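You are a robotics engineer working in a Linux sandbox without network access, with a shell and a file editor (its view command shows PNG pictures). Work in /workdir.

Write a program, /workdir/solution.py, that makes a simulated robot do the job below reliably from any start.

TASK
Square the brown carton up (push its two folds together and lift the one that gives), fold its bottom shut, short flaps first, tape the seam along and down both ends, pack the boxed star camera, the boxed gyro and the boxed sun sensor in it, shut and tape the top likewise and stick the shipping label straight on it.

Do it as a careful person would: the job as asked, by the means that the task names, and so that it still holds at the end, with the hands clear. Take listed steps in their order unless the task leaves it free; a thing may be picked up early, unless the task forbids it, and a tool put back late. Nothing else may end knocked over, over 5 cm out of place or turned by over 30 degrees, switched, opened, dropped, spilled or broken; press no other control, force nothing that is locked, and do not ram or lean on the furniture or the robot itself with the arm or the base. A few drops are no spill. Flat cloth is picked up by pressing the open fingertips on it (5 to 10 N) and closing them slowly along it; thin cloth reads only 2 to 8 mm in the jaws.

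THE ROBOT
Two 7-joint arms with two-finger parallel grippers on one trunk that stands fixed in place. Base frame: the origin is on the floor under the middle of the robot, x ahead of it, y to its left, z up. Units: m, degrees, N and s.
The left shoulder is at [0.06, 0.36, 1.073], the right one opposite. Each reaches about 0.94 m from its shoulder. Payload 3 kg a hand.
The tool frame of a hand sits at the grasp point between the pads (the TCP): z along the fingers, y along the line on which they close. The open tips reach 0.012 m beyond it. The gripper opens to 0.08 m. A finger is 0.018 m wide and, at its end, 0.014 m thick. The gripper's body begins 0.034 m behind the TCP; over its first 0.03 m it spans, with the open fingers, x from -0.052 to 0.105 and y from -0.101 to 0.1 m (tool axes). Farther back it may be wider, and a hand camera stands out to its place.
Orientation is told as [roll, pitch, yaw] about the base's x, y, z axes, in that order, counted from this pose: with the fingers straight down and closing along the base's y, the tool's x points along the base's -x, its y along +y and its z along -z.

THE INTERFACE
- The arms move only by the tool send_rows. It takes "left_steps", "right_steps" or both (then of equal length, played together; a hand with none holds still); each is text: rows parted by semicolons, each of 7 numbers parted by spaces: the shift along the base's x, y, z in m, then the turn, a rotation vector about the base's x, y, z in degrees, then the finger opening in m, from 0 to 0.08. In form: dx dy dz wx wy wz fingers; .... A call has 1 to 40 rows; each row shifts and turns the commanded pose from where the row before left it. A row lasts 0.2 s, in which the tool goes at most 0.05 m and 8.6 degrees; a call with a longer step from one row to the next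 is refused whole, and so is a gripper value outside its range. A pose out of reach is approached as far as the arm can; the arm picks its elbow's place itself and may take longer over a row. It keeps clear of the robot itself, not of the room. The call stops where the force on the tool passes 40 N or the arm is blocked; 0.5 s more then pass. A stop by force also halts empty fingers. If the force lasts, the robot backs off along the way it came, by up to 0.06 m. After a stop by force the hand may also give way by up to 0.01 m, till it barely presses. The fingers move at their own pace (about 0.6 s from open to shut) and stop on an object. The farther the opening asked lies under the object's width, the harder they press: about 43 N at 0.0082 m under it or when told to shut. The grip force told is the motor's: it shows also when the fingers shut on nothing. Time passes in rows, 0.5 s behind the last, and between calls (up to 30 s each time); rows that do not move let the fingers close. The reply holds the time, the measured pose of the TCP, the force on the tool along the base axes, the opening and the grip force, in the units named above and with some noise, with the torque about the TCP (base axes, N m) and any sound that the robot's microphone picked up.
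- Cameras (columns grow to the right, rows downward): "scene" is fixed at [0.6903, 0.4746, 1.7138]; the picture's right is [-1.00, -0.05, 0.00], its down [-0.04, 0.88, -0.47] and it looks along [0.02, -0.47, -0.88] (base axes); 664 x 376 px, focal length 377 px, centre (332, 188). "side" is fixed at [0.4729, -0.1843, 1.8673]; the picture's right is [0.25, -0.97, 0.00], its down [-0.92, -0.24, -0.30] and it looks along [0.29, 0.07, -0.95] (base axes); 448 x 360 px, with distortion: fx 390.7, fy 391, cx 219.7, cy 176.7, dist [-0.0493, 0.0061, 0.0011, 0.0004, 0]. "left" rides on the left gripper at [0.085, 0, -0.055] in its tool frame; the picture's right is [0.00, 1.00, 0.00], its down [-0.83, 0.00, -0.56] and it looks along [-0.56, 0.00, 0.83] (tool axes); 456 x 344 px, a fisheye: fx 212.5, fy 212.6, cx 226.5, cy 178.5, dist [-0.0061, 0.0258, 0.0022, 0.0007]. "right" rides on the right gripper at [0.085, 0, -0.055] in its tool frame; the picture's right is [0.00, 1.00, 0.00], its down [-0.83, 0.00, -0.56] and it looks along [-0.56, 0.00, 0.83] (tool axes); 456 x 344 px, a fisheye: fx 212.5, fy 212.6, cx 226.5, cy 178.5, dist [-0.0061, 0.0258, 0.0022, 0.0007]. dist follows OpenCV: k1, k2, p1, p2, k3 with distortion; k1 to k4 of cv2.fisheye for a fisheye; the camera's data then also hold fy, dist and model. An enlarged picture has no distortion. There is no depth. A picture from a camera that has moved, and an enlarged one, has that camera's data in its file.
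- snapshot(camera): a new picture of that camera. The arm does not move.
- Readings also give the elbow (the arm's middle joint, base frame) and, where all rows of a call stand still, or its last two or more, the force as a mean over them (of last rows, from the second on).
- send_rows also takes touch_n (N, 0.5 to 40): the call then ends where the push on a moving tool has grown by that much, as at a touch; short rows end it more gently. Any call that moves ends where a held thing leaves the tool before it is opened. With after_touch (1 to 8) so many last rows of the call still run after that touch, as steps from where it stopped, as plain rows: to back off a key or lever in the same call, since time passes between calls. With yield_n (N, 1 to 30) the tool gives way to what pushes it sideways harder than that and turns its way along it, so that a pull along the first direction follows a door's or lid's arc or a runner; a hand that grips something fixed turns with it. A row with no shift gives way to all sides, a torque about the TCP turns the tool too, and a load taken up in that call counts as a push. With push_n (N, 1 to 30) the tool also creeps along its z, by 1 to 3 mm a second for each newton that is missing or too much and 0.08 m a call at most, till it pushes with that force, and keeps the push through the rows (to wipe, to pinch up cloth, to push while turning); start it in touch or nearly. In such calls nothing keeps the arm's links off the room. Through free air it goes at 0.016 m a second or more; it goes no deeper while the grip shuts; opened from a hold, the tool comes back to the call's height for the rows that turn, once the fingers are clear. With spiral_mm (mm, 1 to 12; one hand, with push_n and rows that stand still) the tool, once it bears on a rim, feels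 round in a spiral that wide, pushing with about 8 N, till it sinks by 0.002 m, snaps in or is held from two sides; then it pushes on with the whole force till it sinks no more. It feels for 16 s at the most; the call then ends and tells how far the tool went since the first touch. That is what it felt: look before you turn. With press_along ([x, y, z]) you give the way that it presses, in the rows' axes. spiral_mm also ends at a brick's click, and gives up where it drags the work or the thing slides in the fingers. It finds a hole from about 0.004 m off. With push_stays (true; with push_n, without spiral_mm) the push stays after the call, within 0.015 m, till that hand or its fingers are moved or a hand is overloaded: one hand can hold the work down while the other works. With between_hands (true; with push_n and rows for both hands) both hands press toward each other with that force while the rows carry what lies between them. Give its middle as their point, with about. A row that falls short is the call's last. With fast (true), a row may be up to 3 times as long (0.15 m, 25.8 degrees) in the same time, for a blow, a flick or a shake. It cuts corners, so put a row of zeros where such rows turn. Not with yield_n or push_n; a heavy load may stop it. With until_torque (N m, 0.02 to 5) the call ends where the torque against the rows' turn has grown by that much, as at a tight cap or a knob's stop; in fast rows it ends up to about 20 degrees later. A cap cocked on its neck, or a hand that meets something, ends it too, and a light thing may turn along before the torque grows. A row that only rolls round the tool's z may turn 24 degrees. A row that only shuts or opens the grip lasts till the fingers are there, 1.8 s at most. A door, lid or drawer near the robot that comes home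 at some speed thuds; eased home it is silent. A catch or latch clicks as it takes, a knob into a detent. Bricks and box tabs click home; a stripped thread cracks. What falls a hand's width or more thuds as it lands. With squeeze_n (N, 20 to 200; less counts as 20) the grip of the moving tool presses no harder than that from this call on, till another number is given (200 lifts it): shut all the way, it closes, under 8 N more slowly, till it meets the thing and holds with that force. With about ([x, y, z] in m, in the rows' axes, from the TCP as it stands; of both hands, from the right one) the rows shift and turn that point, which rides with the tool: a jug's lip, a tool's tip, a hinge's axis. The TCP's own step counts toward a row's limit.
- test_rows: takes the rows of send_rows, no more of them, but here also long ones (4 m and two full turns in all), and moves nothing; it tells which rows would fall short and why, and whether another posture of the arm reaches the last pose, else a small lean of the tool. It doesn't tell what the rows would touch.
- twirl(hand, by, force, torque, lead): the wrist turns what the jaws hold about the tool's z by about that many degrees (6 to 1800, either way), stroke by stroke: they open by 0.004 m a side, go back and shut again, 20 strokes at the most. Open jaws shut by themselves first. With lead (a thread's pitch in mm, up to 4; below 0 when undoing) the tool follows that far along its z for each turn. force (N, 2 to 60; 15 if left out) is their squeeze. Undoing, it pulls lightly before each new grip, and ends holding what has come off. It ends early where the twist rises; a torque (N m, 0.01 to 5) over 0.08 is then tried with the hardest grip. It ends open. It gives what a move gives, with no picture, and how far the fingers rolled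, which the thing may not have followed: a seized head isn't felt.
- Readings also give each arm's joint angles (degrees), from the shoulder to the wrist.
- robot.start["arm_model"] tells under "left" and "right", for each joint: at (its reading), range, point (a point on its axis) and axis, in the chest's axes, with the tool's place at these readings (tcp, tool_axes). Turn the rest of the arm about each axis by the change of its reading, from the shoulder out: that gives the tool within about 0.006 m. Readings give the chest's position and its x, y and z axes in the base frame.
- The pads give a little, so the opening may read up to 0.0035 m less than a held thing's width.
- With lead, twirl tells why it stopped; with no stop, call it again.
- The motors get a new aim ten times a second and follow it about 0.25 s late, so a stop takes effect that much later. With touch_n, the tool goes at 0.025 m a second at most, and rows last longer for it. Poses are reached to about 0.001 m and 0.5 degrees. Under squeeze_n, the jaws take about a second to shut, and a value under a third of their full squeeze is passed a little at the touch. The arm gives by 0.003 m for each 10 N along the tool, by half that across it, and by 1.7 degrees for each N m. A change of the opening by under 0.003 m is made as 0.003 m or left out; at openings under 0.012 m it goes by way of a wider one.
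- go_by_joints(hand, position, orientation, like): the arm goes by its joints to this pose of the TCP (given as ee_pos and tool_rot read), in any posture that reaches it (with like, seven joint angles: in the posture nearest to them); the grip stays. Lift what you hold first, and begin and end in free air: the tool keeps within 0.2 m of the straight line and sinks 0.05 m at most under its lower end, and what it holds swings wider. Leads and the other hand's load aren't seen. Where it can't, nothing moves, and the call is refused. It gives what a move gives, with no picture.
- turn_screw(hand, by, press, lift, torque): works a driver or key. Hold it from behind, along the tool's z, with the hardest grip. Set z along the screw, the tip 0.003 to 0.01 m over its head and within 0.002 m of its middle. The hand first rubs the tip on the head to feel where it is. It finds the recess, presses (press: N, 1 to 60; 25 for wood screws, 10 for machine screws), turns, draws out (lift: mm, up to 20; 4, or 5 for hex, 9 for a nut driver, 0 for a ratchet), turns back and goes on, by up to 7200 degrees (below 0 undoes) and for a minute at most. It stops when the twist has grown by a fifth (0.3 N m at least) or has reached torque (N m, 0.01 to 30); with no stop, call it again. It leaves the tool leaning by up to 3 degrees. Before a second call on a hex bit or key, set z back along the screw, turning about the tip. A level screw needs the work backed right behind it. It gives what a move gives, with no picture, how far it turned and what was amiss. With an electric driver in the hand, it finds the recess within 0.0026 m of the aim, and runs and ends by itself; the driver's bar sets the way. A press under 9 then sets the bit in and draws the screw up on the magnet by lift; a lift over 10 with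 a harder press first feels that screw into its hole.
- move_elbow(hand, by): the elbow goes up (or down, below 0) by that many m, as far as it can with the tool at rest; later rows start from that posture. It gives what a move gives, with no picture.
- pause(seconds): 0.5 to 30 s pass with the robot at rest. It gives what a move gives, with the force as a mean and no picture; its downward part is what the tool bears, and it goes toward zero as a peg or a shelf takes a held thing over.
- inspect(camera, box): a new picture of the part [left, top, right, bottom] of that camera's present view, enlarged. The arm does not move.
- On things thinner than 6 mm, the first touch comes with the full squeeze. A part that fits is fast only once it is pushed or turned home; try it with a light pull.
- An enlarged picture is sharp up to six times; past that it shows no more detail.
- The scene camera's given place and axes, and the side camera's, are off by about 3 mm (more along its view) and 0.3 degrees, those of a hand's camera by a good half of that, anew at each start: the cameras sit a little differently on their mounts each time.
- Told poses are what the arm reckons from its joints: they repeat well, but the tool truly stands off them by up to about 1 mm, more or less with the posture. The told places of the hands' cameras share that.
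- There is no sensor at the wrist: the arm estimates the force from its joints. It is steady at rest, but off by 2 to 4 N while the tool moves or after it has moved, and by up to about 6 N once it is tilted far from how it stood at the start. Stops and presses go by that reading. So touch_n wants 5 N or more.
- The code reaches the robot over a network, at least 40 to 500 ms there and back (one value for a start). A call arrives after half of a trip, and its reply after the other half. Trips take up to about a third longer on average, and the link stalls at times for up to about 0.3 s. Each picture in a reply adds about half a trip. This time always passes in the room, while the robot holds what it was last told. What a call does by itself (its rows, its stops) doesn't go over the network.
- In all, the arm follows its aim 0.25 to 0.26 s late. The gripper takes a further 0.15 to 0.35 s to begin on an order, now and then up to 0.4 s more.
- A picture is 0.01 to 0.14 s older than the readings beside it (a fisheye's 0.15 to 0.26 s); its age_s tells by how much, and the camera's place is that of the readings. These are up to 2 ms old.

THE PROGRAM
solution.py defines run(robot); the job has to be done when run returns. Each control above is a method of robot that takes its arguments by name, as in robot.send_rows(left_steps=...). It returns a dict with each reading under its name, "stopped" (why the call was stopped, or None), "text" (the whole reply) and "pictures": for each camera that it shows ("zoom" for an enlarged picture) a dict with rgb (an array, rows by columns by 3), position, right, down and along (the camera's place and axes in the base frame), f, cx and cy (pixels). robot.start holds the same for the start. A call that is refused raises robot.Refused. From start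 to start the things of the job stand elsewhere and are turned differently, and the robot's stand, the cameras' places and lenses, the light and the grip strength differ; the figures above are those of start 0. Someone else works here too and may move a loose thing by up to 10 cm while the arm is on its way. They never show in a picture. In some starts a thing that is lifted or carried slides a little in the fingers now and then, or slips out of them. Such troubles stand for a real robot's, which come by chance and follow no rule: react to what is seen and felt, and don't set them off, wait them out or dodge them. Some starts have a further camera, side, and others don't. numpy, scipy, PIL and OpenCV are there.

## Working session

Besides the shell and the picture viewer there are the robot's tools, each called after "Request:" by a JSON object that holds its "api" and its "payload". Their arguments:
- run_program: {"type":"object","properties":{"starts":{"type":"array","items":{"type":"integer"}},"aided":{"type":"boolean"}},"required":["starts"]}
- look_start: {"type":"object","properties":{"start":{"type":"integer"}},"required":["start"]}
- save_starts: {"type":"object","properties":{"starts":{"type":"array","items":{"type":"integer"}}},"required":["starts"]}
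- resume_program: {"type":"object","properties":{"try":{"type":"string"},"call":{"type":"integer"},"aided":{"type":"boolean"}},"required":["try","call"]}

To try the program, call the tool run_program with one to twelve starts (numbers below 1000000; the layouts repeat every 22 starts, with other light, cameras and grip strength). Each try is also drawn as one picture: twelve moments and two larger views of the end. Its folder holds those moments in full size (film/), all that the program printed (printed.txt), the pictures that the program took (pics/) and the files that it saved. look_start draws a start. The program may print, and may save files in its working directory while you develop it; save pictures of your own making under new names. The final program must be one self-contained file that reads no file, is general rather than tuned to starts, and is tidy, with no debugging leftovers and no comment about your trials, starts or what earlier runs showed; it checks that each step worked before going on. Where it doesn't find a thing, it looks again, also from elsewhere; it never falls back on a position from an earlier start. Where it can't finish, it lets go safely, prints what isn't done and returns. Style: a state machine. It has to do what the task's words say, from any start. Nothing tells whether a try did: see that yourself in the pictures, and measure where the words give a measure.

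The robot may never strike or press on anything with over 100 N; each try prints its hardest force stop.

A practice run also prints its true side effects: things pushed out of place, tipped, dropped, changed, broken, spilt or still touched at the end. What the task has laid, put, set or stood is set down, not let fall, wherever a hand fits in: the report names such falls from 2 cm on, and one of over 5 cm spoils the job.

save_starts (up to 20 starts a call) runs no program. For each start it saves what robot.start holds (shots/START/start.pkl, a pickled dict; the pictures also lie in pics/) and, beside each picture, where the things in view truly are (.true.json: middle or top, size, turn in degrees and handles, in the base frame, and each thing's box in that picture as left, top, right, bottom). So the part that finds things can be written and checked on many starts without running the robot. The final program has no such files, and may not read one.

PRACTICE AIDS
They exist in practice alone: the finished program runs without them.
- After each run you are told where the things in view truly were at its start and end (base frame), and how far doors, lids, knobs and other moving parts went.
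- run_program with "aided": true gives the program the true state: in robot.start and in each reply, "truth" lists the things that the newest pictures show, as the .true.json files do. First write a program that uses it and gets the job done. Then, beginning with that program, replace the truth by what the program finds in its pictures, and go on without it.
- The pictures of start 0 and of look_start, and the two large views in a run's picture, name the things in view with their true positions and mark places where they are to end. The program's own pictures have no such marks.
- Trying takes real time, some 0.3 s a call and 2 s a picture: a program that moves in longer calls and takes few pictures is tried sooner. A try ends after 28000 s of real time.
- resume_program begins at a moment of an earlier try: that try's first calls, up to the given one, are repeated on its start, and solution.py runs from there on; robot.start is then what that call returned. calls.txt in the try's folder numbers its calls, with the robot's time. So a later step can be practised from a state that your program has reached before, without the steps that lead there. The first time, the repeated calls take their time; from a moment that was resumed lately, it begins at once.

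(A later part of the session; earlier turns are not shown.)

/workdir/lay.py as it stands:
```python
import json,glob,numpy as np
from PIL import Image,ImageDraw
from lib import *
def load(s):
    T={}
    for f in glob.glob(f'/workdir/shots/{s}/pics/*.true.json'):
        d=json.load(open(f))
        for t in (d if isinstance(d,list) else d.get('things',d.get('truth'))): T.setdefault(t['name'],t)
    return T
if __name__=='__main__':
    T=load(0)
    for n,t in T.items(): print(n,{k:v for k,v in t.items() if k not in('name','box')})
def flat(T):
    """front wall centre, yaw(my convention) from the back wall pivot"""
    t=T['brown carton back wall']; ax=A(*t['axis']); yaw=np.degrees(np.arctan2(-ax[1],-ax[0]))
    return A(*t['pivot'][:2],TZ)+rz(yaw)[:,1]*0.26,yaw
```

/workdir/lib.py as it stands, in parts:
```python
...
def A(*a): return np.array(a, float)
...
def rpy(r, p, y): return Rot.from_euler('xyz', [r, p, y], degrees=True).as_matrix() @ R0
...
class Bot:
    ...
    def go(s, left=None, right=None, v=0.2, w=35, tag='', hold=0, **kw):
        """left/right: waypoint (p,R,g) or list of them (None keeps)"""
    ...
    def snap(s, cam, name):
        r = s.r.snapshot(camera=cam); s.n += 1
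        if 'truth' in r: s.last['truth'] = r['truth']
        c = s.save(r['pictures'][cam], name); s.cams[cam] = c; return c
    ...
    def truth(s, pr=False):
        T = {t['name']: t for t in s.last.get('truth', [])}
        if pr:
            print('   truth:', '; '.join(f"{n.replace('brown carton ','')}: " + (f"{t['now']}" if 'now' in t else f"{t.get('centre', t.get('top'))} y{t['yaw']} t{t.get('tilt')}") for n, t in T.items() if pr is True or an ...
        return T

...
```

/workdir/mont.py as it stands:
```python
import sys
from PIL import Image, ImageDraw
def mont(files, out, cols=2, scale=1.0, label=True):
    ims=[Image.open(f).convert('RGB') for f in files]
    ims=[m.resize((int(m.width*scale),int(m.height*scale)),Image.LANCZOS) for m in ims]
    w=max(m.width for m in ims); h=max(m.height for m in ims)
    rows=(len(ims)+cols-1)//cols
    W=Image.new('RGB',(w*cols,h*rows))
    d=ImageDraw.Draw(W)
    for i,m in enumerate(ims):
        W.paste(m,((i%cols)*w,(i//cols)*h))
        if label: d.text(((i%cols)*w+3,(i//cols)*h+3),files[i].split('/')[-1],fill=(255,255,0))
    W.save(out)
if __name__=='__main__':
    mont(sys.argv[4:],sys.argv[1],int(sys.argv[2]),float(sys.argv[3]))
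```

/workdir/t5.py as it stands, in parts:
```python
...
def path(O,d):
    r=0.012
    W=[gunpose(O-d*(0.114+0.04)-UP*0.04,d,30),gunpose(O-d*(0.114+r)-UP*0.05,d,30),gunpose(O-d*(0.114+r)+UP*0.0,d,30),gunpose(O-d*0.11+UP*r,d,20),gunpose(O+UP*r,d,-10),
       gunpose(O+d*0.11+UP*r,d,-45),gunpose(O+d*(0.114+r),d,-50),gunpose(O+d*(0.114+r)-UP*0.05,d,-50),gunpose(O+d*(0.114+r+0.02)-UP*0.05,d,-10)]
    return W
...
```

View /workdir/v/a.png

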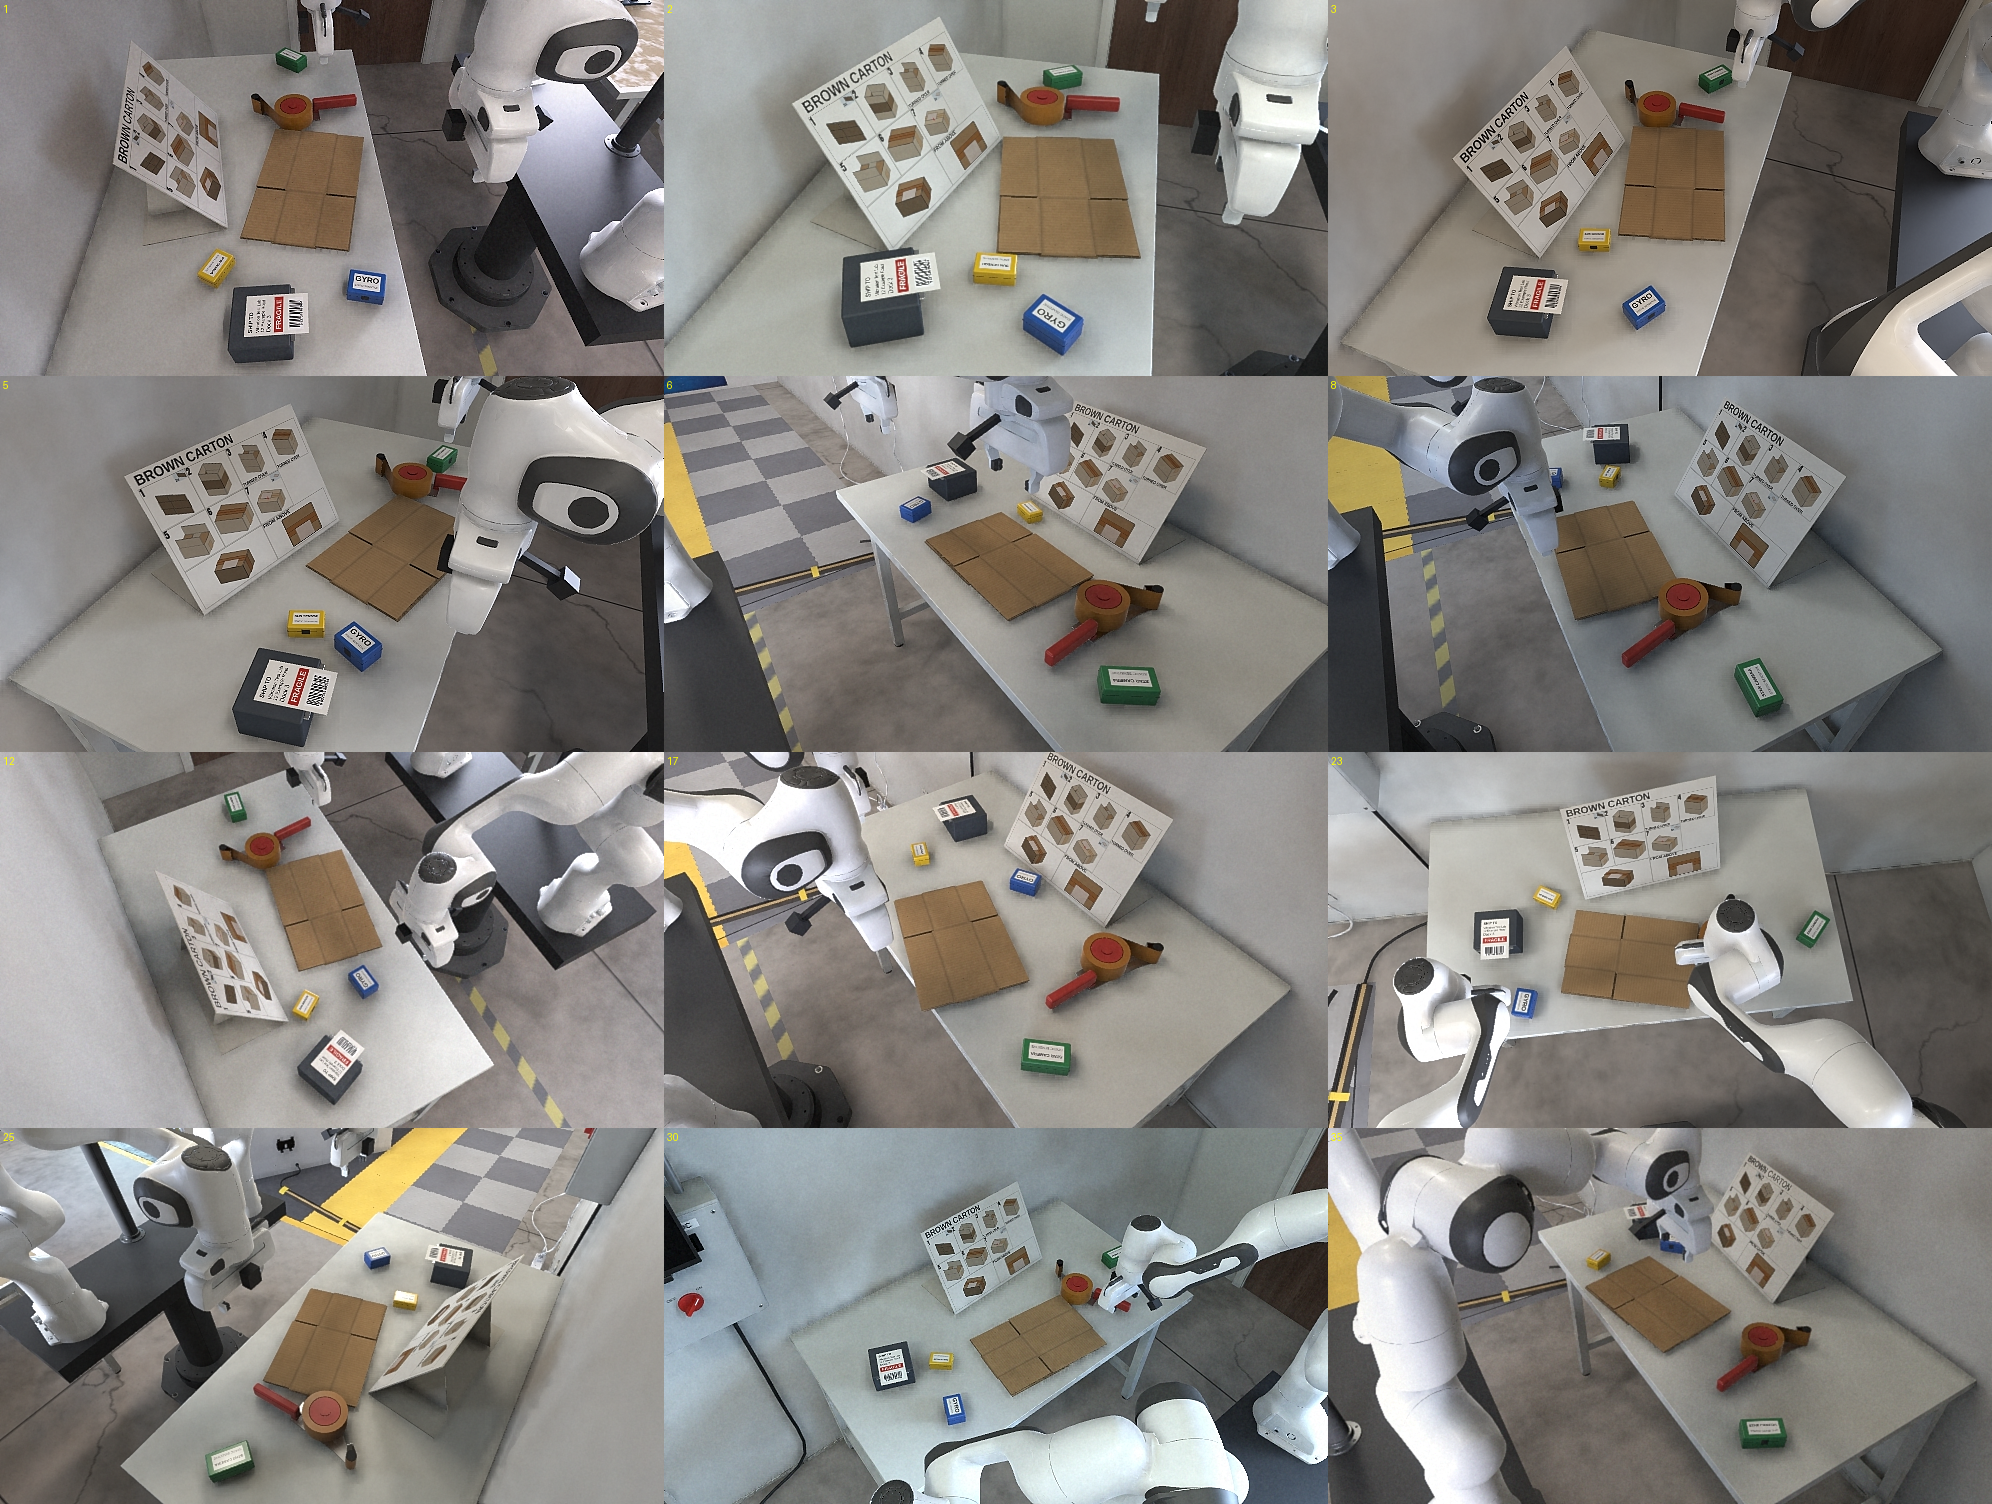

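```bash
cd /workdir; python mont.py v/a.png 3 1.3 shots/1/pics/000_left.png shots/1/pics/000_right.png shots/6/pics/000_right.png shots/30/pics/000_left.png shots/8/pics/000_right.png shots/35/pics/000_right.png; python - <<'E'
from lay import *
for s in range(22):
    T={}
    for k in (s,s+22):
        for n,t in load(k).items(): T.setdefault(n,t)
    c,yaw=flat(T)
    f=lambda n: (T[n]['centre'][:2],T[n]['yaw']) if n in T else None
    print(s,c[:2].round(3),round(yaw),'gun',f('red tape gun'),'lab',f('shipping label'),'star',f('boxed star camera'),'gy',f('boxed gyro'),'sun',f('boxed sun sensor'))
print([n for n in T])
E
```

```text
0 [0.744 0.009] -2 gun ([0.76, -0.35], -7.0) lab ([0.844, 0.329], -66.0) star ([0.8, -0.554], -23.0) gy ([0.612, 0.324], -6.0) sun ([0.602, 0.224], -90.0)
1 [0.724 0.125] -13 gun ([0.697, -0.212], 4.0) lab ([0.782, 0.42], -92.0) star ([0.732, -0.48], -41.0) gy ([0.604, 0.357], 165.0) sun ([0.915, 0.281], 58.0)
2 [0.686 0.11 ] 12 gun ([0.764, -0.261], 8.0) lab ([0.899, 0.391], -64.0) star ([0.775, -0.424], 36.0) gy ([0.666, 0.379], -25.0) sun ([0.777, 0.29], 9.0)
3 [0.696 0.068] 16 gun ([0.807, -0.225], 2.0) lab ([0.862, 0.44], -75.0) star ([0.727, -0.418], -125.0) gy ([0.66, 0.368], -123.0) sun ([0.829, 0.245], -161.0)
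4 [0.688 0.081] 9 gun ([0.71, -0.309], 8.0) lab ([0.689, 0.419], -85.0) star ([0.615, -0.478], 3.0) gy ([0.706, 0.288], 153.0) sun ([0.817, 0.308], -20.0)
5 [ 0.72  -0.014] -16 gun ([0.719, -0.36], 6.0) lab ([0.711, 0.378], -78.0) star ([0.713, -0.509], -102.0) gy ([0.67, 0.225], 157.0) sun ([0.782, 0.215], -156.0)
6 [0.737 0.115] 0 gun ([0.751, -0.248], 5.0) lab ([0.792, 0.43], -90.0) star ([0.68, -0.398], 142.0) gy ([0.656, 0.356], -163.0) sun ([0.916, 0.161], 80.0)
7 [0.711 0.075] -20 gun ([0.8, -0.242], 27.0) lab ([0.846, 0.463], -110.0) star ([0.712, -0.475], -122.0) gy ([0.719, 0.429], -85.0) sun ([0.717, 0.262], 105.0)
8 [0.7  0.09] -6 gun ([0.742, -0.25], 16.0) lab ([0.85, 0.455], -112.0) star ([0.809, -0.468], 83.0) gy ([0.648, 0.376], 156.0) sun ([0.815, 0.308], 49.0)
9 [0.719 0.11 ] -1 gun ([0.701, -0.213], 0.0) lab ([0.816, 0.442], -85.0) star ([0.763, -0.388], 18.0) gy ([0.68, 0.309], 67.0) sun ([0.891, 0.26], -160.0)
10 [0.737 0.115] 0 gun ([0.777, -0.212], 5.0) lab ([0.92, 0.433], -112.0) star ([0.798, -0.413], 58.0) gy ([0.618, 0.314], 36.0) sun ([0.726, 0.311], -169.0)
11 [0.737 0.115] 0 gun ([0.751, -0.248], 5.0) lab ([0.792, 0.43], -90.0) star ([0.705, -0.443], 97.0) gy ([0.738, 0.281], -35.0) sun ([0.914, 0.247], -46.0)
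12 [0.702 0.086] -9 gun ([0.73, -0.256], 5.0) lab ([0.873, 0.45], -68.0) star ([0.769, -0.459], -98.0) gy ([0.706, 0.288], -85.0) sun ([0.875, 0.275], -145.0)
13 [0.669 0.133] 10 gun ([0.781, -0.274], 12.0) lab ([0.832, 0.411], -107.0) star ([0.643, -0.473], -28.0) gy ([0.867, 0.264], -47.0) sun ([0.618, 0.309], -154.0)
14 [ 0.691 -0.012] -17 gun ([0.755, -0.345], -10.0) lab ([0.755, 0.287], -82.0) star ([0.767, -0.54], 68.0) gy ([0.658, 0.208], -180.0) sun ([0.859, -0.151], 174.0)
15 [0.73 0.05] -18 gun ([0.836, -0.337], -12.0) lab ([0.839, 0.415], -76.0) star ([0.784, -0.506], 131.0) gy ([0.647, 0.274], 144.0) sun ([0.849, 0.261], -127.0)
16 [0.724 0.105] -8 gun ([0.754, -0.241], 10.0) lab ([0.846, 0.437], -87.0) star ([0.805, -0.44], -133.0) gy ([0.72, 0.297], 59.0) sun ([0.602, 0.352], -92.0)
17 [ 0.686 -0.113] -17 gun None lab ([0.907, 0.2], -102.0) star ([0.639, -0.566], 137.0) gy ([0.923, -0.138], 120.0) sun ([0.75, 0.145], -110.0)
18 [0.701 0.12 ] 13 gun ([0.737, -0.272], 4.0) lab ([0.915, 0.408], -100.0) star ([0.795, -0.445], -33.0) gy ([0.668, 0.391], -5.0) sun ([0.806, 0.333], 155.0)
19 [ 0.715 -0.006] -12 gun ([0.743, -0.358], -4.0) lab ([0.832, 0.331], -122.0) star ([0.909, -0.531], -16.0) gy ([0.71, 0.211], 39.0) sun ([0.863, 0.158], 69.0)
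20 [0.716 0.093] -21 gun ([0.771, -0.213], 12.0) lab ([0.668, 0.449], -81.0) star ([0.797, -0.469], 158.0) gy ([0.934, 0.234], 169.0) sun ([0.782, 0.29], -126.0)
21 [0.691 0.073] -13 gun ([0.801, -0.225], 20.0) lab ([0.709, 0.427], -106.0) star ([0.773, -0.475], -121.0) gy ([0.749, 0.282], 125.0) sun ([0.912, 0.249], -151.0)
['boxed star camera', 'brown carton inside', 'boxed gyro', 'boxed sun sensor', 'shipping label', 'label feeder', 'brown carton left bottom flap', 'brown carton front bottom flap', 'brown carton left wall', 'brown carton back bottom flap', 'brown carton right wall', 'brown carton back wall', 'brown carton left top flap', 'brown carton front top flap', 'brown carton back top flap', 'brown carton', 'brown carton right bottom flap', 'red tape gun']
```

View /workdir/v/a.png

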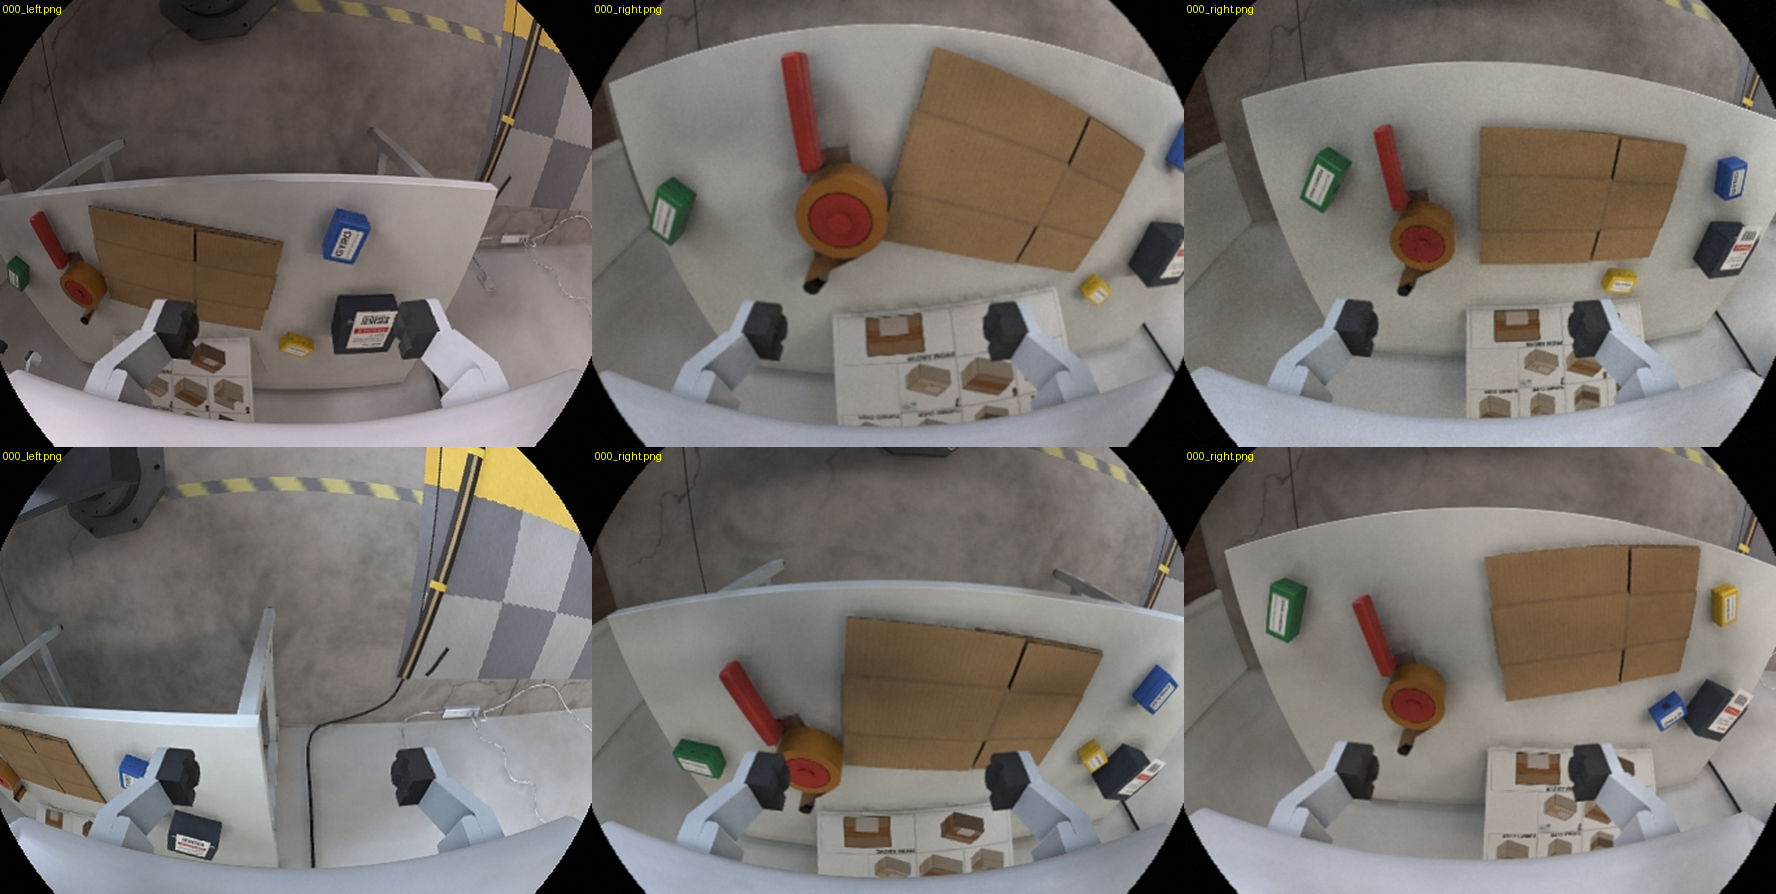

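```bash
cd /workdir; tail -n 40 t7.py t8.py t9.py g1.py | cut -c1-260; cat runs/038_start0/log.txt | cut -c1-200 | head -50
```

```text
==> t7.py <==
from dev import *; from kin import *
q0={'left':[2.7,-3.6,1.8,128.1,0.1,55.5,4.4],'right':[18.5,-9.0,5.3,137.2,1.1,51.7,23.1]}
for name,(p0,p1) in dict(a=(35,-55),b=(-35,55),c=(-45,45)).items():
  for h,side in (('left',1),('right',-1)):
    W=[]
    for P,phi,M in ((A(0.666,-0.05,0.866),p0,rz(-20)),(A(0.666,-0.04,0.92),(p0+p1)/2,rz(-10)),(A(0.666,-0.03,0.8535),p1,rz(0)),(A(0.666,-0.03,0.8535),p0,rz(0)),(A(0.666,-0.03,0.825),p1,rz(0)),(A(0.666,-0.03,0.825),p1,rz(-20))):
        W.append(tippose(P,side,phi,0.0785,M=M))
    o=ARM[h].track(W,q0[h],pr=False)
    print(name,h,[f'{e*1000:.0f}/{ARM[h].margin(q):.0f}' for q,e,_ in o])

==> t8.py <==
from dev import *; from kin import *
print(lean(0,30))
q0={'left':[2.7,-3.6,1.8,128.1,0.1,55.5,4.4],'right':[18.5,-9.0,5.3,137.2,1.1,51.7,23.1]}
for h,P in (('left',A(0.68,-0.03,0.79)),('left',A(0.68,-0.03,1.0)),('left',A(0.61,0.3,0.78)),('right',A(0.68,-0.03,0.82)),('right',A(0.8,-0.55,0.78))):
  for sg in (1,-1):
    o=ARM[h].track([(P,lean(sg*y,30)) for y in range(0,271,30)],q0[h],pr=False)
    print(h,P,sg,[f'{e*1000:.0f}/{ARM[h].margin(q):.0f}/{q[6]:.0f}' for q,e,_ in o])

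==> t9.py <==
from dev import *; from kin import *
L=A(0.844,0.329,0.815); a=rz(24)[:,0]
for sg in (1,-1):
  for tip,aa,p in ((L-a*0.037,a,35),(A(0.6,-0.03,0.86),rz(-20)[:,0],35),(A(0.6,-0.03,0.86),rz(-20)[:,0],60),(A(0.6,-0.03,0.86),rz(-20)[:,0],90)):
    P,R,_=pinchpose(tip,aa,p,0,sg); print(sg,p,R[:,0].round(2),[np.round(q).astype(int).tolist() for q in ARM['left'].sols(P,R,12)[:3]])

==> g1.py <==
import sys,cv2,numpy as np
R=sys.argv[1]; out=[]
for n,x0 in (('o1',0.02),('o2',0)):
    im=cv2.imread(f'{R}/{n}.png'); h,w=im.shape[:2]
    for x in np.arange(-0.12,0.13,0.02):
        u=int(round((x-x0)/0.0003+w/2)); cv2.line(im,(u,0),(u,h),(0,200,0),1); cv2.putText(im,str(int(round(x*1000))),(u+2,12),0,0.4,(0,0,255))
    for z in np.arange(-0.2,0.03,0.02):
        v=int(round((z+0.09)/0.0003+h/2)); cv2.line(im,(0,v),(w,v),(0,200,0),1); cv2.putText(im,str(int(round(z*1000))),(2,v-2),0,0.4,(0,0,255))
    out.append(im)
cv2.imwrite('v/a.png',np.hstack(out))
cmd restored
[2 t=500.9 w=16] ready L p=[0.5858, -0.0225, 0.9804] r=[-0.1, -29.7, -19.9] F=[-1.1, 1.5, 2.9] T=[-0.11, -0.08, -0.02] g=0.0401/0.0 q=[48, 15, -13, 124, -20, 14, 35]
[2 t=500.9 w=16] ready R p=[0.8167, -0.2657, 1.0846] r=[-90.8, 60.4, 159.4] F=[-2.1, 1.6, -7.1] T=[0.07, -0.79, -0.31] g=0.0219/42.8 q=[-47, 53, 59, 88, 61, 53, 90]
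5 t505 hold back top flap=90.3 front top flap=90.1 c [0.638, -0.123, 0.792] 160.0 90 | L [0.5861, -0.0233, 0.8595] [-0.6, 1.6, 12.0] | R [0.8168, -0.2659, 1.085] [-1.9, 3.6, -6.2] 
6 t508 wall back top flap=90.3 front top flap=90.1 c [0.638, -0.123, 0.792] 160.0 90 | L [0.5859, -0.0232, 0.8595] [-3.4, 2.2, 13.3] | R [0.9098, -0.1398, 0.9357] [-1.8, -0.3, -7.9] 
      roller -0.1433 -0.0502 0.001 [-13.  83.  49.  41.  52.  54.  95.] []
7 t510 touch back top flap=87.4 front top flap=87.1 c [0.638, -0.123, 0.792] 160.0 90 | L [0.5859, -0.0232, 0.8624] [-2.9, 1.1, 8.1] | R [0.8894, -0.1329, 0.936] [-0.9, 1.0, -6.0] stopped in row 8 (ri
      roller -0.124 -0.0518 0.0008 [-19.  78.  52.  56.  56.  49.  88.] ['heard: rip']
8 t512 press back top flap=90.3 front top flap=90.3 c [0.638, -0.123, 0.792] 160.0 90 | L [0.5862, -0.0234, 0.8592] [-7.0, 3.2, 15.6] | R [0.8895, -0.1336, 0.9353] [3.7, -1.3, -7.4] 
      roller -0.1238 -0.052 0.0005 [-19.  78.  52.  56.  56.  49.  88.] []
9 t514 up back top flap=90.3 front top flap=90.3 c [0.638, -0.123, 0.792] 160.0 90 | L [0.5862, -0.0234, 0.8592] [-7.0, 3.0, 15.6] | R [0.8892, -0.1336, 0.9832] [6.5, 0.4, -4.9] 
      roller -0.1223 -0.0031 -0.0013 [-20.  73.  52.  59.  56.  48.  91.] ['heard: rip']
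10 t517 corner back top flap=90.3 front top flap=90.3 c [0.638, -0.123, 0.792] 160.0 90 | L [0.5863, -0.0234, 0.8592] [-6.3, 2.5, 14.9] | R [0.8573, -0.1214, 1.0003] [-1.9, 2.6, -0.4] 
      roller -0.0946 0.0088 0.0003 [-26.  67.  56.  73.  61.  43.  83.] ['heard: rip']
11 t522 top back top flap=90.3 front top flap=90.3 c [0.638, -0.123, 0.792] 160.0 90 | L [0.5863, -0.0235, 0.8591] [-5.9, 3.0, 14.5] | R [0.7096, -0.0667, 1.0294] [0.5, 1.2, 5.6] 
      roller 0.0064 0.0083 0.0006 [-44.  60.  75. 108.  78.  27.  41.] ['heard: rip, rip, rip']
13 t528 hold2 back top flap=90.3 front top flap=90.3 c [0.638, -0.123, 0.792] 160.0 90 | L [0.6554, 0.0195, 0.8593] [-5.7, 1.8, 23.4] | R [0.709, -0.0668, 1.0292] [-2.5, 0.9, 5.9] 
      roller 0.0073 0.0082 0.0005 [-45.  60.  75. 108.  78.  27.  41.] []
14 t531 top back top flap=90.3 front top flap=90.4 c [0.638, -0.123, 0.792] 160.0 90 | L [0.6555, 0.0195, 0.8593] [-5.6, 2.1, 23.8] | R [0.574, -0.0176, 1.0308] [0.8, 2.0, 10.0] 
      roller 0.0469 0.0078 0.0011 [-52.  61.  85. 126. 109.  20. -23.] ['heard: rip, rip']
15 t534 top back top flap=90.3 front top flap=90.4 c [0.638, -0.123, 0.792] 160.0 90 | L [0.6555, 0.0195, 0.8593] [-5.5, 1.1, 23.7] | R [0.4179, 0.038, 0.9406] [-2.2, 1.9, -2.3] 
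      roller 0.1037 0.0013 -0.001 [-40.  46.  72. 145. 136.  48. -90.] ['heard: rip, rip']
16 t539 c1 back top flap=90.3 front top flap=90.3 c [0.638, -0.123, 0.792] 160.0 90 | L [0.6556, 0.0195, 0.8593] [-6.1, 2.0, 24.1] | R [0.3724, 0.0548, 0.8818] [-0.5, 2.9, -6.7] 
      roller 0.1349 -0.0179 0.0001 [ -27.   49.   59.  147.  137.   58. -110.] []
17 t540 in back top flap=90.3 front top flap=90.3 c [0.64, -0.123, 0.792] 160.0 90 | L [0.6566, 0.0191, 0.8595] [-0.7, 0.7, 23.1] | R [0.3825, 0.0505, 0.8814] [-9.1, 4.8, -7.2] 
      roller 0.1243 -0.0195 0.0003 [ -28.   48.   59.  146.  135.   57. -108.] ['heard: rip']
18 t542 down back top flap=90.3 front top flap=90.3 c [0.64, -0.123, 0.792] 160.0 90 | L [0.6567, 0.0191, 0.8595] [-0.1, 0.0, 22.7] | R [0.3826, 0.0505, 0.8355] [-8.8, 3.7, -5.3] 
      roller 0.1241 -0.0651 0.0007 [ -23.   55.   52.  142.  131.   59. -111.] ['heard: rip, snap, rip']
19 t545 tilt-55 back top flap=90.3 front top flap=90.3 c [0.641, -0.124, 0.792] 160.0 90 | L [0.6571, 0.0191, 0.8594] [0.7, -0.3, 22.5] | R [0.4301, 0.033, 0.9171] [-2.6, 2.4, -7.9] 
      roller 0.1235 -0.0634 -0.001 [-39.  51.  68. 142. 131.  46. -75.] ['heard: rip, rip']
20 t546 tilt-45 back top flap=90.3 front top flap=90.3 c [0.641, -0.124, 0.792] 160.0 90 | L [0.6571, 0.0191, 0.8594] [0.5, 0.5, 22.6] | R [0.4526, 0.0247, 0.937] [-3.3, 3.6, -6.3] 
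      roller 0.1235 -0.0624 -0.0004 [-43.  52.  72. 141. 129.  42. -62.] []
21 t547 tilt-35 back top flap=90.3 front top flap=90.3 c [0.641, -0.124, 0.792] 160.0 90 | L [0.6571, 0.0191, 0.8594] [0.6, 0.6, 22.7] | R [0.4745, 0.0171, 0.9534] [-6.7, 1.2, -6.4] 
      roller 0.128 -0.061 -0.0 [-46.  55.  75. 138. 126.  37. -51.] ['heard: snap']
22 t548 pull back top flap=90.3 front top flap=90.3 c [0.641, -0.124, 0.792] 160.0 90 | L [0.6571, 0.0191, 0.8594] [0.6, 0.2, 22.4] | R [0.4326, 0.0322, 0.9623] [-0.2, 2.8, -5.9] 
      roller 0.1725 -0.0521 -0.0007 [-46.  52.  78. 143. 134.  40. -56.] []
23 t550 away back top flap=90.3 front top flap=90.3 c [0.641, -0.124, 0.792] 160.0 90 | L [0.6571, 0.0191, 0.8594] [0.6, 1.4, 22.3] | R [0.4324, 0.0324, 1.1124] [-0.6, 1.1, -7.7] 
      roller 0.1725 0.0981 -0.0006 [-62.  48. 105. 141. 145.  24. -50.] []
24 t552 free back top flap=90.3 front top flap=90.3 c [0.641, -0.124, 0.792] 160.0 90 | L [0.6891, 0.1125, 0.9194] [-0.2, -1.1, 1.3] | R [0.4327, 0.0325, 1.1126] [-1.1, 2.6, -6.3] 
     TEXT: ['hardest press of base, trunk or arm so far: 44 N', 'stops so far: 1']
[38 t=580.5 w=226]  L p=[0.8024, 0.3107, 0.8371] r=[50.3, 0.1, -66.2] F=[-2.0, 0.6, 1.5] T=[-0.13, -0.15, -0.35] g=0.0199/0.0 q=[-1, 45, 5, 94, -106, 23, 32]
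     TEXT: ['hardest press of base, trunk or arm so far: 44 N', 'stops so far: 2, the hardest at 40 N', 'stopped in row 1 (left hand): the force on the tool passed its limit at 40 N (the readings are 
[41 t=582.7 w=233]  L p=[0.8037, 0.3118, 0.8386] r=[50.8, 0.1, -66.3] F=[-1.5, 1.2, 3.9] T=[-0.26, -0.09, -0.26] g=0.0004/43.0 q=[0, 45, 5, 94, -107, 24, 33]
     STOP: stopped in row 1 (left hand): the force on the tool passed its limit at 40 N (the readings are from after the stop); the commanded pose is now the measured one
   truth: shipping label: [0.852, 0.332, 0.827] y-67.0 t0; label feeder: [0.867, 0.339, 0.777] y-66.0 t0
     TEXT: ['hardest press of base, trunk or arm so far: 44 N', 'stops so far: 2, the hardest at 40 N']
[44 t=587.6 w=247]  L p=[0.6927, 0.2614, 0.897] r=[51.8, 0.0, -65.9] F=[-1.6, 1.4, 2.1] T=[-0.09, -0.05, -0.26] g=0.0004/43.5 q=[4, 24, 7, 119, -109, 30, 42]
   truth: shipping label: [0.728, 0.276, 0.856] y-66.0 t50; label feeder: [0.867, 0.339, 0.777] y-66.0 t0
```

```bash
cd /workdir; python - <<'E'
from lib import *
import glob
X=[]
for p in glob.glob('shots/*'):
    d=pickle.load(open(p+'/start.pkl','rb')); X.append(d['left_ee_pos']+d['left_tool_rot']+d['right_ee_pos']+d['right_tool_rot'])
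X=np.array(X); print(X.min(0)); print(X.max(0))
print(d.keys()); print({k:(v if k!='rgb' else 0) for k,v in d['pictures']['left'].items()}); print(d['arm_model']['left']); print(d['text'][:1500])
E
cat > solution.py <<'E'
import sys; sys.path.insert(0,'/workdir')
from dev import *
@quiet_run
def run(robot):
    t0=time.time(); print(time.ctime())
    b = Bot(robot)
    b.go(left=(A(0.67,0.27,1.1),rpy(0,0,0),0.08),right=(A(0.67,-0.22,1.1),rpy(0,0,0),0.08),hold=1)
    T={}
    for c in ('left','right','scene'):
        b.snap(c,'sv_'+c); T.update(b.truth())
    pickle.dump((T,b.last),open('sv.pkl','wb'))
    print(time.time()-t0,time.ctime(),b.last['t'])
E
```

```text
[ 0.308   0.1303  0.9776 -0.1    -0.2    -0.1     0.4051 -0.2795  0.979  -0.1    -0.1    -0.1   ]
[ 0.623   0.699   1.0846  0.1     0.1     0.2     0.6731 -0.0554  1.0849  0.1     0.1     0.1   ]
dict_keys(['stopped', 'text', 't', 'left_ee_pos', 'left_tool_rot', 'left_force', 'left_wrist_torque', 'left_grip_width', 'left_gripper_force', 'left_joint angles', 'left_elbow', 'right_ee_pos', 'right_tool_rot', 'right_force', 'right_wrist_torque', 'right_grip_width', 'right_gripper_force', 'right_joint angles', 'right_elbow', 'chest position', 'chest axes', 'pictures', 'arm_model'])
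{'position': array([0.3832, 0.3089, 1.1263]), 'right': array([ 0.0005,  1.    , -0.0001]), 'down': array([ 0.8258, -0.0003,  0.5639]), 'along': array([ 0.5639, -0.0003, -0.8258]), 'f': 212.5, 'cx': 226.5, 'cy': 178.5, 'fy': 212.6, 'dist': array([-0.0061,  0.0258,  0.0022,  0.0007]), 'model': 'fisheye', 'age_s': 0.23, 'rgb': 0}
{'at': [3.25, -23.76, 3.56, 143.12, 1.62, 60.57, 5.7], 'range': [[-164.0, 164.0], [-99.0, 99.0], [-164.0, 164.0], [6.0, 174.0], [-164.0, 164.0], [-33.0, 179.0], [-209.0, 119.0]], 'point': [[0.06, 0.36, 0.0], [0.06, 0.36, 0.0], [-0.0671, 0.3672, 0.2892], [0.0078, 0.3578, 0.3224], [0.3808, 0.3182, 0.2058], [0.3808, 0.3182, 0.2058], [0.4684, 0.3095, 0.0989]], 'axis': [[0.0, 0.0, -1.0], [0.0567, 0.9984, 0.0], [0.4023, -0.0229, -0.9152], [0.1133, 0.9932, 0.025], [-0.867, 0.0865, 0.4907], [0.0995, 0.995, 0.0003], [-0.0007, -0.0002, 1.0]], 'slides': [False, False, False, False, False, False, False], 'tcp': [0.4685, 0.3095, -0.0011], 'tool_axes': [[-1.0, 0.0002, -0.0007], [0.0002, 1.0, 0.0002], [0.0007, 0.0002, -1.0]]}
t: 0.0
left_ee_pos: [0.4685, 0.3097, 1.0718]
left_tool_rot: [0.0, 0.0, 0.0]
left_force: [0.0, 0.0, 0.0]
left_wrist_torque: [0.0, 0.0, 0.0]
left_grip_width: 0.08
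left_gripper_force: 0.0
left_joint angles: [3.3, -23.8, 3.6, 143.1, 1.6, 60.6, 5.7]
left_elbow: [0.008, 0.3579, 1.3949]
right_ee_pos: [0.5897, -0.1928, 1.049]
right_tool_rot: [0.0, 0.1, 0.0]
right_force: [0.0, 0.0, 0.0]
right_wrist_torque: [0.0, 0.0, 0.0]
right_grip_width: 0.08
right_gripper_force: 0.1
right_joint angles: [12.9, 2.6, 4.7, 118.7, -0.3, 58.8, 17.7]
right_elbow: [0.1521, -0.332, 1.385]
chest position: [-0.0, 0.0001, 1.073]
chest axes: [[1.0, 0.0, 0.0], [0.0, 1.0, 0.0], [0.0, 0.0, 1.0]]
```

Request:
{"api": "run_program", "payload": {"starts": [0,1,2,3,4,5,6,7,8,9,10], "aided": true}}

```text
start 0: the program ran to its end; ended at 4 s after 4 calls; force stops 0; side effects: none; picture: runs/042_start0/film.png
truly, at the start (base frame, m): brown carton middle [0.746, 0.009, 0.742], turned -93.0 degrees; boxed star camera middle [0.8, -0.554, 0.761], turned -23.0 degrees; brown carton inside top [0.701, 0.011, 0.818], turned -93.0 degrees; boxed gyro middle [0.612, 0.324, 0.76], turned -6.0 degrees; boxed sun sensor middle [0.602, 0.224, 0.756], turned -90.0 degrees; shipping label middle [0.844, 0.329, 0.815], turned -66.0 degrees; brown carton back bottom flap middle [0.65, -0.137, 0.751], turned to 0.0 degrees (shut 90.0, open 0.0); brown carton back wall middle [0.739, -0.141, 0.751], turned to 178.0 degrees (shut 90.0, open 0.0); brown carton front bottom flap middle [0.657, 0.013, 0.742], turned to 0.0 degrees (shut 90.0, open 0.0); brown carton left bottom flap middle [0.663, 0.048, 0.748], turned to 0.0 degrees (shut 90.0, open 0.0); label feeder middle [0.868, 0.339, 0.777], turned -66.0 degrees; red tape gun middle [0.76, -0.35, 0.769], turned -7.0 degrees; brown carton left wall middle [0.747, 0.044, 0.748], turned to 2.0 degrees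 (shut 90.0, open 0.0); brown carton back top flap middle [0.828, -0.145, 0.751], turned to 0.0 degrees (shut 90.0, open 0.0)
truly, at the end (base frame, m): boxed star camera middle [0.8, -0.554, 0.761], turned -23.0 degrees; brown carton inside top [0.701, 0.011, 0.818], turned -93.0 degrees; boxed gyro middle [0.612, 0.324, 0.76], turned -6.0 degrees; boxed sun sensor middle [0.602, 0.224, 0.756], turned -90.0 degrees; shipping label middle [0.844, 0.329, 0.815], turned -66.0 degrees; brown carton back bottom flap middle [0.65, -0.137, 0.751], turned to 0.0 degrees (shut 90.0, open 0.0); brown carton back wall middle [0.739, -0.141, 0.751], turned to 178.0 degrees (shut 90.0, open 0.0); red tape gun middle [0.76, -0.35, 0.769], turned -7.0 degrees; label feeder middle [0.868, 0.339, 0.777], turned -66.0 degrees; brown carton back top flap middle [0.828, -0.145, 0.751], turned to 0.0 degrees (shut 90.0, open 0.0); brown carton left bottom flap middle [0.663, 0.048, 0.748], turned to 0.0 degrees (shut 90.0, open 0.0); brown carton left wall middle [0.747, 0.044, 0.748], turned to 2.0 degrees (shut 90.0, open 0.0); brown carton front bottom flap middle [0.657, 0.013, 0.742], turned to 0.0 degrees (shut 90.0, open 0.0)
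truly, parts that move: brown carton back bottom flap turns from 90 (shut) to 0 (open) degrees: 0 at the start, 0 to 0 on the way, 0 at the end; brown carton back wall turns from 90 (shut) to 0 (open) degrees: 178 at the start, 178 to 178 on the way, 178 at the end; brown carton front bottom flap turns from 90 (shut) to 0 (open) degrees: 0 at the start, 0 to 0 on the way, 0 at the end; brown carton left bottom flap turns from 90 (shut) to 0 (open) degrees: 0 at the start, 0 to 0 on the way, 0 at the end; brown carton left wall turns from 90 (shut) to 0 (open) degrees: 2 at the start, 2 to 2 on the way, 2 at the end; brown carton back top flap turns from 90 (shut) to 0 (open) degrees: 0 at the start, 0 to 0 on the way, 0 at the end

start 1: the program ran to its end; ended at 3 s after 4 calls; force stops 0; side effects: none; picture: runs/042_start1/film.png
truly, at the start (base frame, m): brown carton middle [0.725, 0.125, 0.742], turned -103.0 degrees; boxed star camera middle [0.732, -0.48, 0.761], turned -41.0 degrees; brown carton inside top [0.681, 0.136, 0.818], turned -103.0 degrees; boxed gyro middle [0.604, 0.357, 0.76], turned 165.0 degrees; boxed sun sensor middle [0.915, 0.281, 0.756], turned 58.0 degrees; shipping label middle [0.782, 0.42, 0.815], turned -92.0 degrees; red tape gun middle [0.697, -0.212, 0.769], turned 4.0 degrees; brown carton back wall middle [0.69, -0.021, 0.751], turned to 178.0 degrees (shut 90.0, open 0.0); brown carton back bottom flap middle [0.603, 0.0, 0.751], turned to 0.0 degrees (shut 90.0, open 0.0); brown carton back top flap middle [0.776, -0.041, 0.751], turned to 0.0 degrees (shut 90.0, open 0.0); brown carton left bottom flap middle [0.65, 0.179, 0.748], turned to 0.0 degrees (shut 90.0, open 0.0); brown carton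 front bottom flap middle [0.638, 0.146, 0.742], turned to 0.0 degrees (shut 90.0, open 0.0); brown carton front top flap middle [0.811, 0.105, 0.742], turned to 0.0 degrees (shut 90.0, open 0.0); brown carton left wall middle [0.733, 0.159, 0.748], turned to 2.0 degrees (shut 90.0, open 0.0); brown carton left top flap middle [0.815, 0.14, 0.748], turned to 0.0 degrees (shut 90.0, open 0.0); leaflet middle [1.026, -0.022, 0.873], turned -82.0 degrees
truly, at the end (base frame, m): brown carton middle [0.725, 0.125, 0.742], turned -103.0 degrees; boxed star camera middle [0.732, -0.48, 0.761], turned -41.0 degrees; brown carton inside top [0.681, 0.136, 0.818], turned -103.0 degrees; boxed gyro middle [0.604, 0.357, 0.76], turned 165.0 degrees; boxed sun sensor middle [0.915, 0.281, 0.756], turned 58.0 degrees; shipping label middle [0.782, 0.42, 0.815], turned -92.0 degrees; red tape gun middle [0.697, -0.212, 0.769], turned 4.0 degrees; brown carton left bottom flap middle [0.65, 0.179, 0.748], turned to 0.0 degrees (shut 90.0, open 0.0); brown carton left wall middle [0.733, 0.159, 0.748], turned to 2.0 degrees (shut 90.0, open 0.0); brown carton front bottom flap middle [0.638, 0.146, 0.742], turned to 0.0 degrees (shut 90.0, open 0.0); label feeder middle [0.808, 0.42, 0.777], turned -92.0 degrees; brown carton back wall middle [0.69, -0.021, 0.751], turned to 178.0 degrees (shut 90.0, open 0.0); brown carton left top flap middle [0.815, 0.14, 0.748], turned to 0.0 degrees (shut 90.0, open 0.0); brown carton back top flap middle [0.776, -0.041, 0.751], turned to 0.0 degrees (shut 90.0, open 0.0); brown carton back bottom flap middle [0.603, 0.0, 0.751], turned to 0.0 degrees (shut 90.0, open 0.0); brown carton front top flap middle [0.811, 0.105, 0.742], turned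 to 0.0 degrees (shut 90.0, open 0.0)
truly, parts that move: brown carton back wall turns from 90 (shut) to 0 (open) degrees: 178 at the start, 178 to 178 on the way, 178 at the end; brown carton back bottom flap turns from 90 (shut) to 0 (open) degrees: 0 at the start, 0 to 0 on the way, 0 at the end; brown carton back top flap turns from 90 (shut) to 0 (open) degrees: 0 at the start, 0 to 0 on the way, 0 at the end; brown carton left bottom flap turns from 90 (shut) to 0 (open) degrees: 0 at the start, 0 to 0 on the way, 0 at the end; brown carton front bottom flap turns from 90 (shut) to 0 (open) degrees: 0 at the start, 0 to 0 on the way, 0 at the end; brown carton front top flap turns from 90 (shut) to 0 (open) degrees: 0 at the start, 0 to 0 on the way, 0 at the end; brown carton left wall turns from 90 (shut) to 0 (open) degrees: 2 at the start, 2 to 2 on the way, 2 at the end; brown carton left top flap turns from 90 (shut) to 0 (open) degrees: 0 at the start, 0 to 0 on the way, 0 at the end

start 2: the program ran to its end; ended at 3 s after 4 calls; force stops 0; side effects: none; picture: runs/042_start2/film.png
truly, at the start (base frame, m): brown carton middle [0.687, 0.111, 0.742], turned -78.0 degrees; boxed star camera middle [0.775, -0.424, 0.761], turned 36.0 degrees; brown carton inside top [0.643, 0.101, 0.818], turned -78.0 degrees; boxed gyro middle [0.666, 0.379, 0.76], turned -25.0 degrees; boxed sun sensor middle [0.777, 0.29, 0.756], turned 9.0 degrees; shipping label middle [0.899, 0.391, 0.815], turned -64.0 degrees; brown carton back bottom flap middle [0.631, -0.055, 0.751], turned to 0.0 degrees (shut 90.0, open 0.0); brown carton back wall middle [0.718, -0.036, 0.751], turned to 178.0 degrees (shut 90.0, open 0.0); brown carton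 left bottom flap middle [0.596, 0.127, 0.748], turned to 0.0 degrees (shut 90.0, open 0.0); red tape gun middle [0.764, -0.261, 0.769], turned 8.0 degrees; brown carton front bottom flap middle [0.6, 0.092, 0.742], turned to 0.0 degrees (shut 90.0, open 0.0); brown carton back top flap middle [0.804, -0.018, 0.751], turned to 0.0 degrees (shut 90.0, open 0.0); brown carton left wall middle [0.679, 0.145, 0.748], turned to 2.0 degrees (shut 90.0, open 0.0); brown carton left top flap middle [0.762, 0.162, 0.748], turned to 0.0 degrees (shut 90.0, open 0.0)
truly, at the end (base frame, m): brown carton middle [0.687, 0.111, 0.742], turned -78.0 degrees; boxed star camera middle [0.775, -0.424, 0.761], turned 36.0 degrees; brown carton inside top [0.643, 0.101, 0.818], turned -78.0 degrees; boxed gyro middle [0.666, 0.379, 0.76], turned -25.0 degrees; boxed sun sensor middle [0.777, 0.29, 0.756], turned 9.0 degrees; shipping label middle [0.899, 0.391, 0.815], turned -64.0 degrees; red tape gun middle [0.764, -0.261, 0.769], turned 8.0 degrees; brown carton left wall middle [0.679, 0.145, 0.748], turned to 2.0 degrees (shut 90.0, open 0.0); brown carton left top flap middle [0.762, 0.162, 0.748], turned to 0.0 degrees (shut 90.0, open 0.0); brown carton left bottom flap middle [0.596, 0.127, 0.748], turned to 0.0 degrees (shut 90.0, open 0.0); brown carton back bottom flap middle [0.631, -0.055, 0.751], turned to 0.0 degrees (shut 90.0, open 0.0); brown carton back wall middle [0.718, -0.036, 0.751], turned to 178.0 degrees (shut 90.0, open 0.0); brown carton front top flap middle [0.773, 0.129, 0.742], turned to 0.0 degrees (shut 90.0, open 0.0); brown carton front bottom flap middle [0.6, 0.092, 0.742], turned to 0.0 degrees (shut 90.0, open 0.0); brown carton back top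 flap middle [0.804, -0.018, 0.751], turned to 0.0 degrees (shut 90.0, open 0.0); label feeder middle [0.922, 0.403, 0.777], turned -64.0 degrees
truly, parts that move: brown carton back bottom flap turns from 90 (shut) to 0 (open) degrees: 0 at the start, 0 to 0 on the way, 0 at the end; brown carton back wall turns from 90 (shut) to 0 (open) degrees: 178 at the start, 178 to 178 on the way, 178 at the end; brown carton left bottom flap turns from 90 (shut) to 0 (open) degrees: 0 at the start, 0 to 0 on the way, 0 at the end; brown carton front bottom flap turns from 90 (shut) to 0 (open) degrees: 0 at the start, 0 to 0 on the way, 0 at the end; brown carton back top flap turns from 90 (shut) to 0 (open) degrees: 0 at the start, 0 to 0 on the way, 0 at the end; brown carton left wall turns from 90 (shut) to 0 (open) degrees: 2 at the start, 2 to 2 on the way, 2 at the end; brown carton left top flap turns from 90 (shut) to 0 (open) degrees: 0 at the start, 0 to 0 on the way, 0 at the end; brown carton front top flap turns from 90 (shut) to 0 (open) degrees: 0 at the start, 0 to 0 on the way, 0 at the end

start 3: the program ran to its end; ended at 6 s after 4 calls; force stops 0; side effects: none; picture: runs/042_start3/film.png
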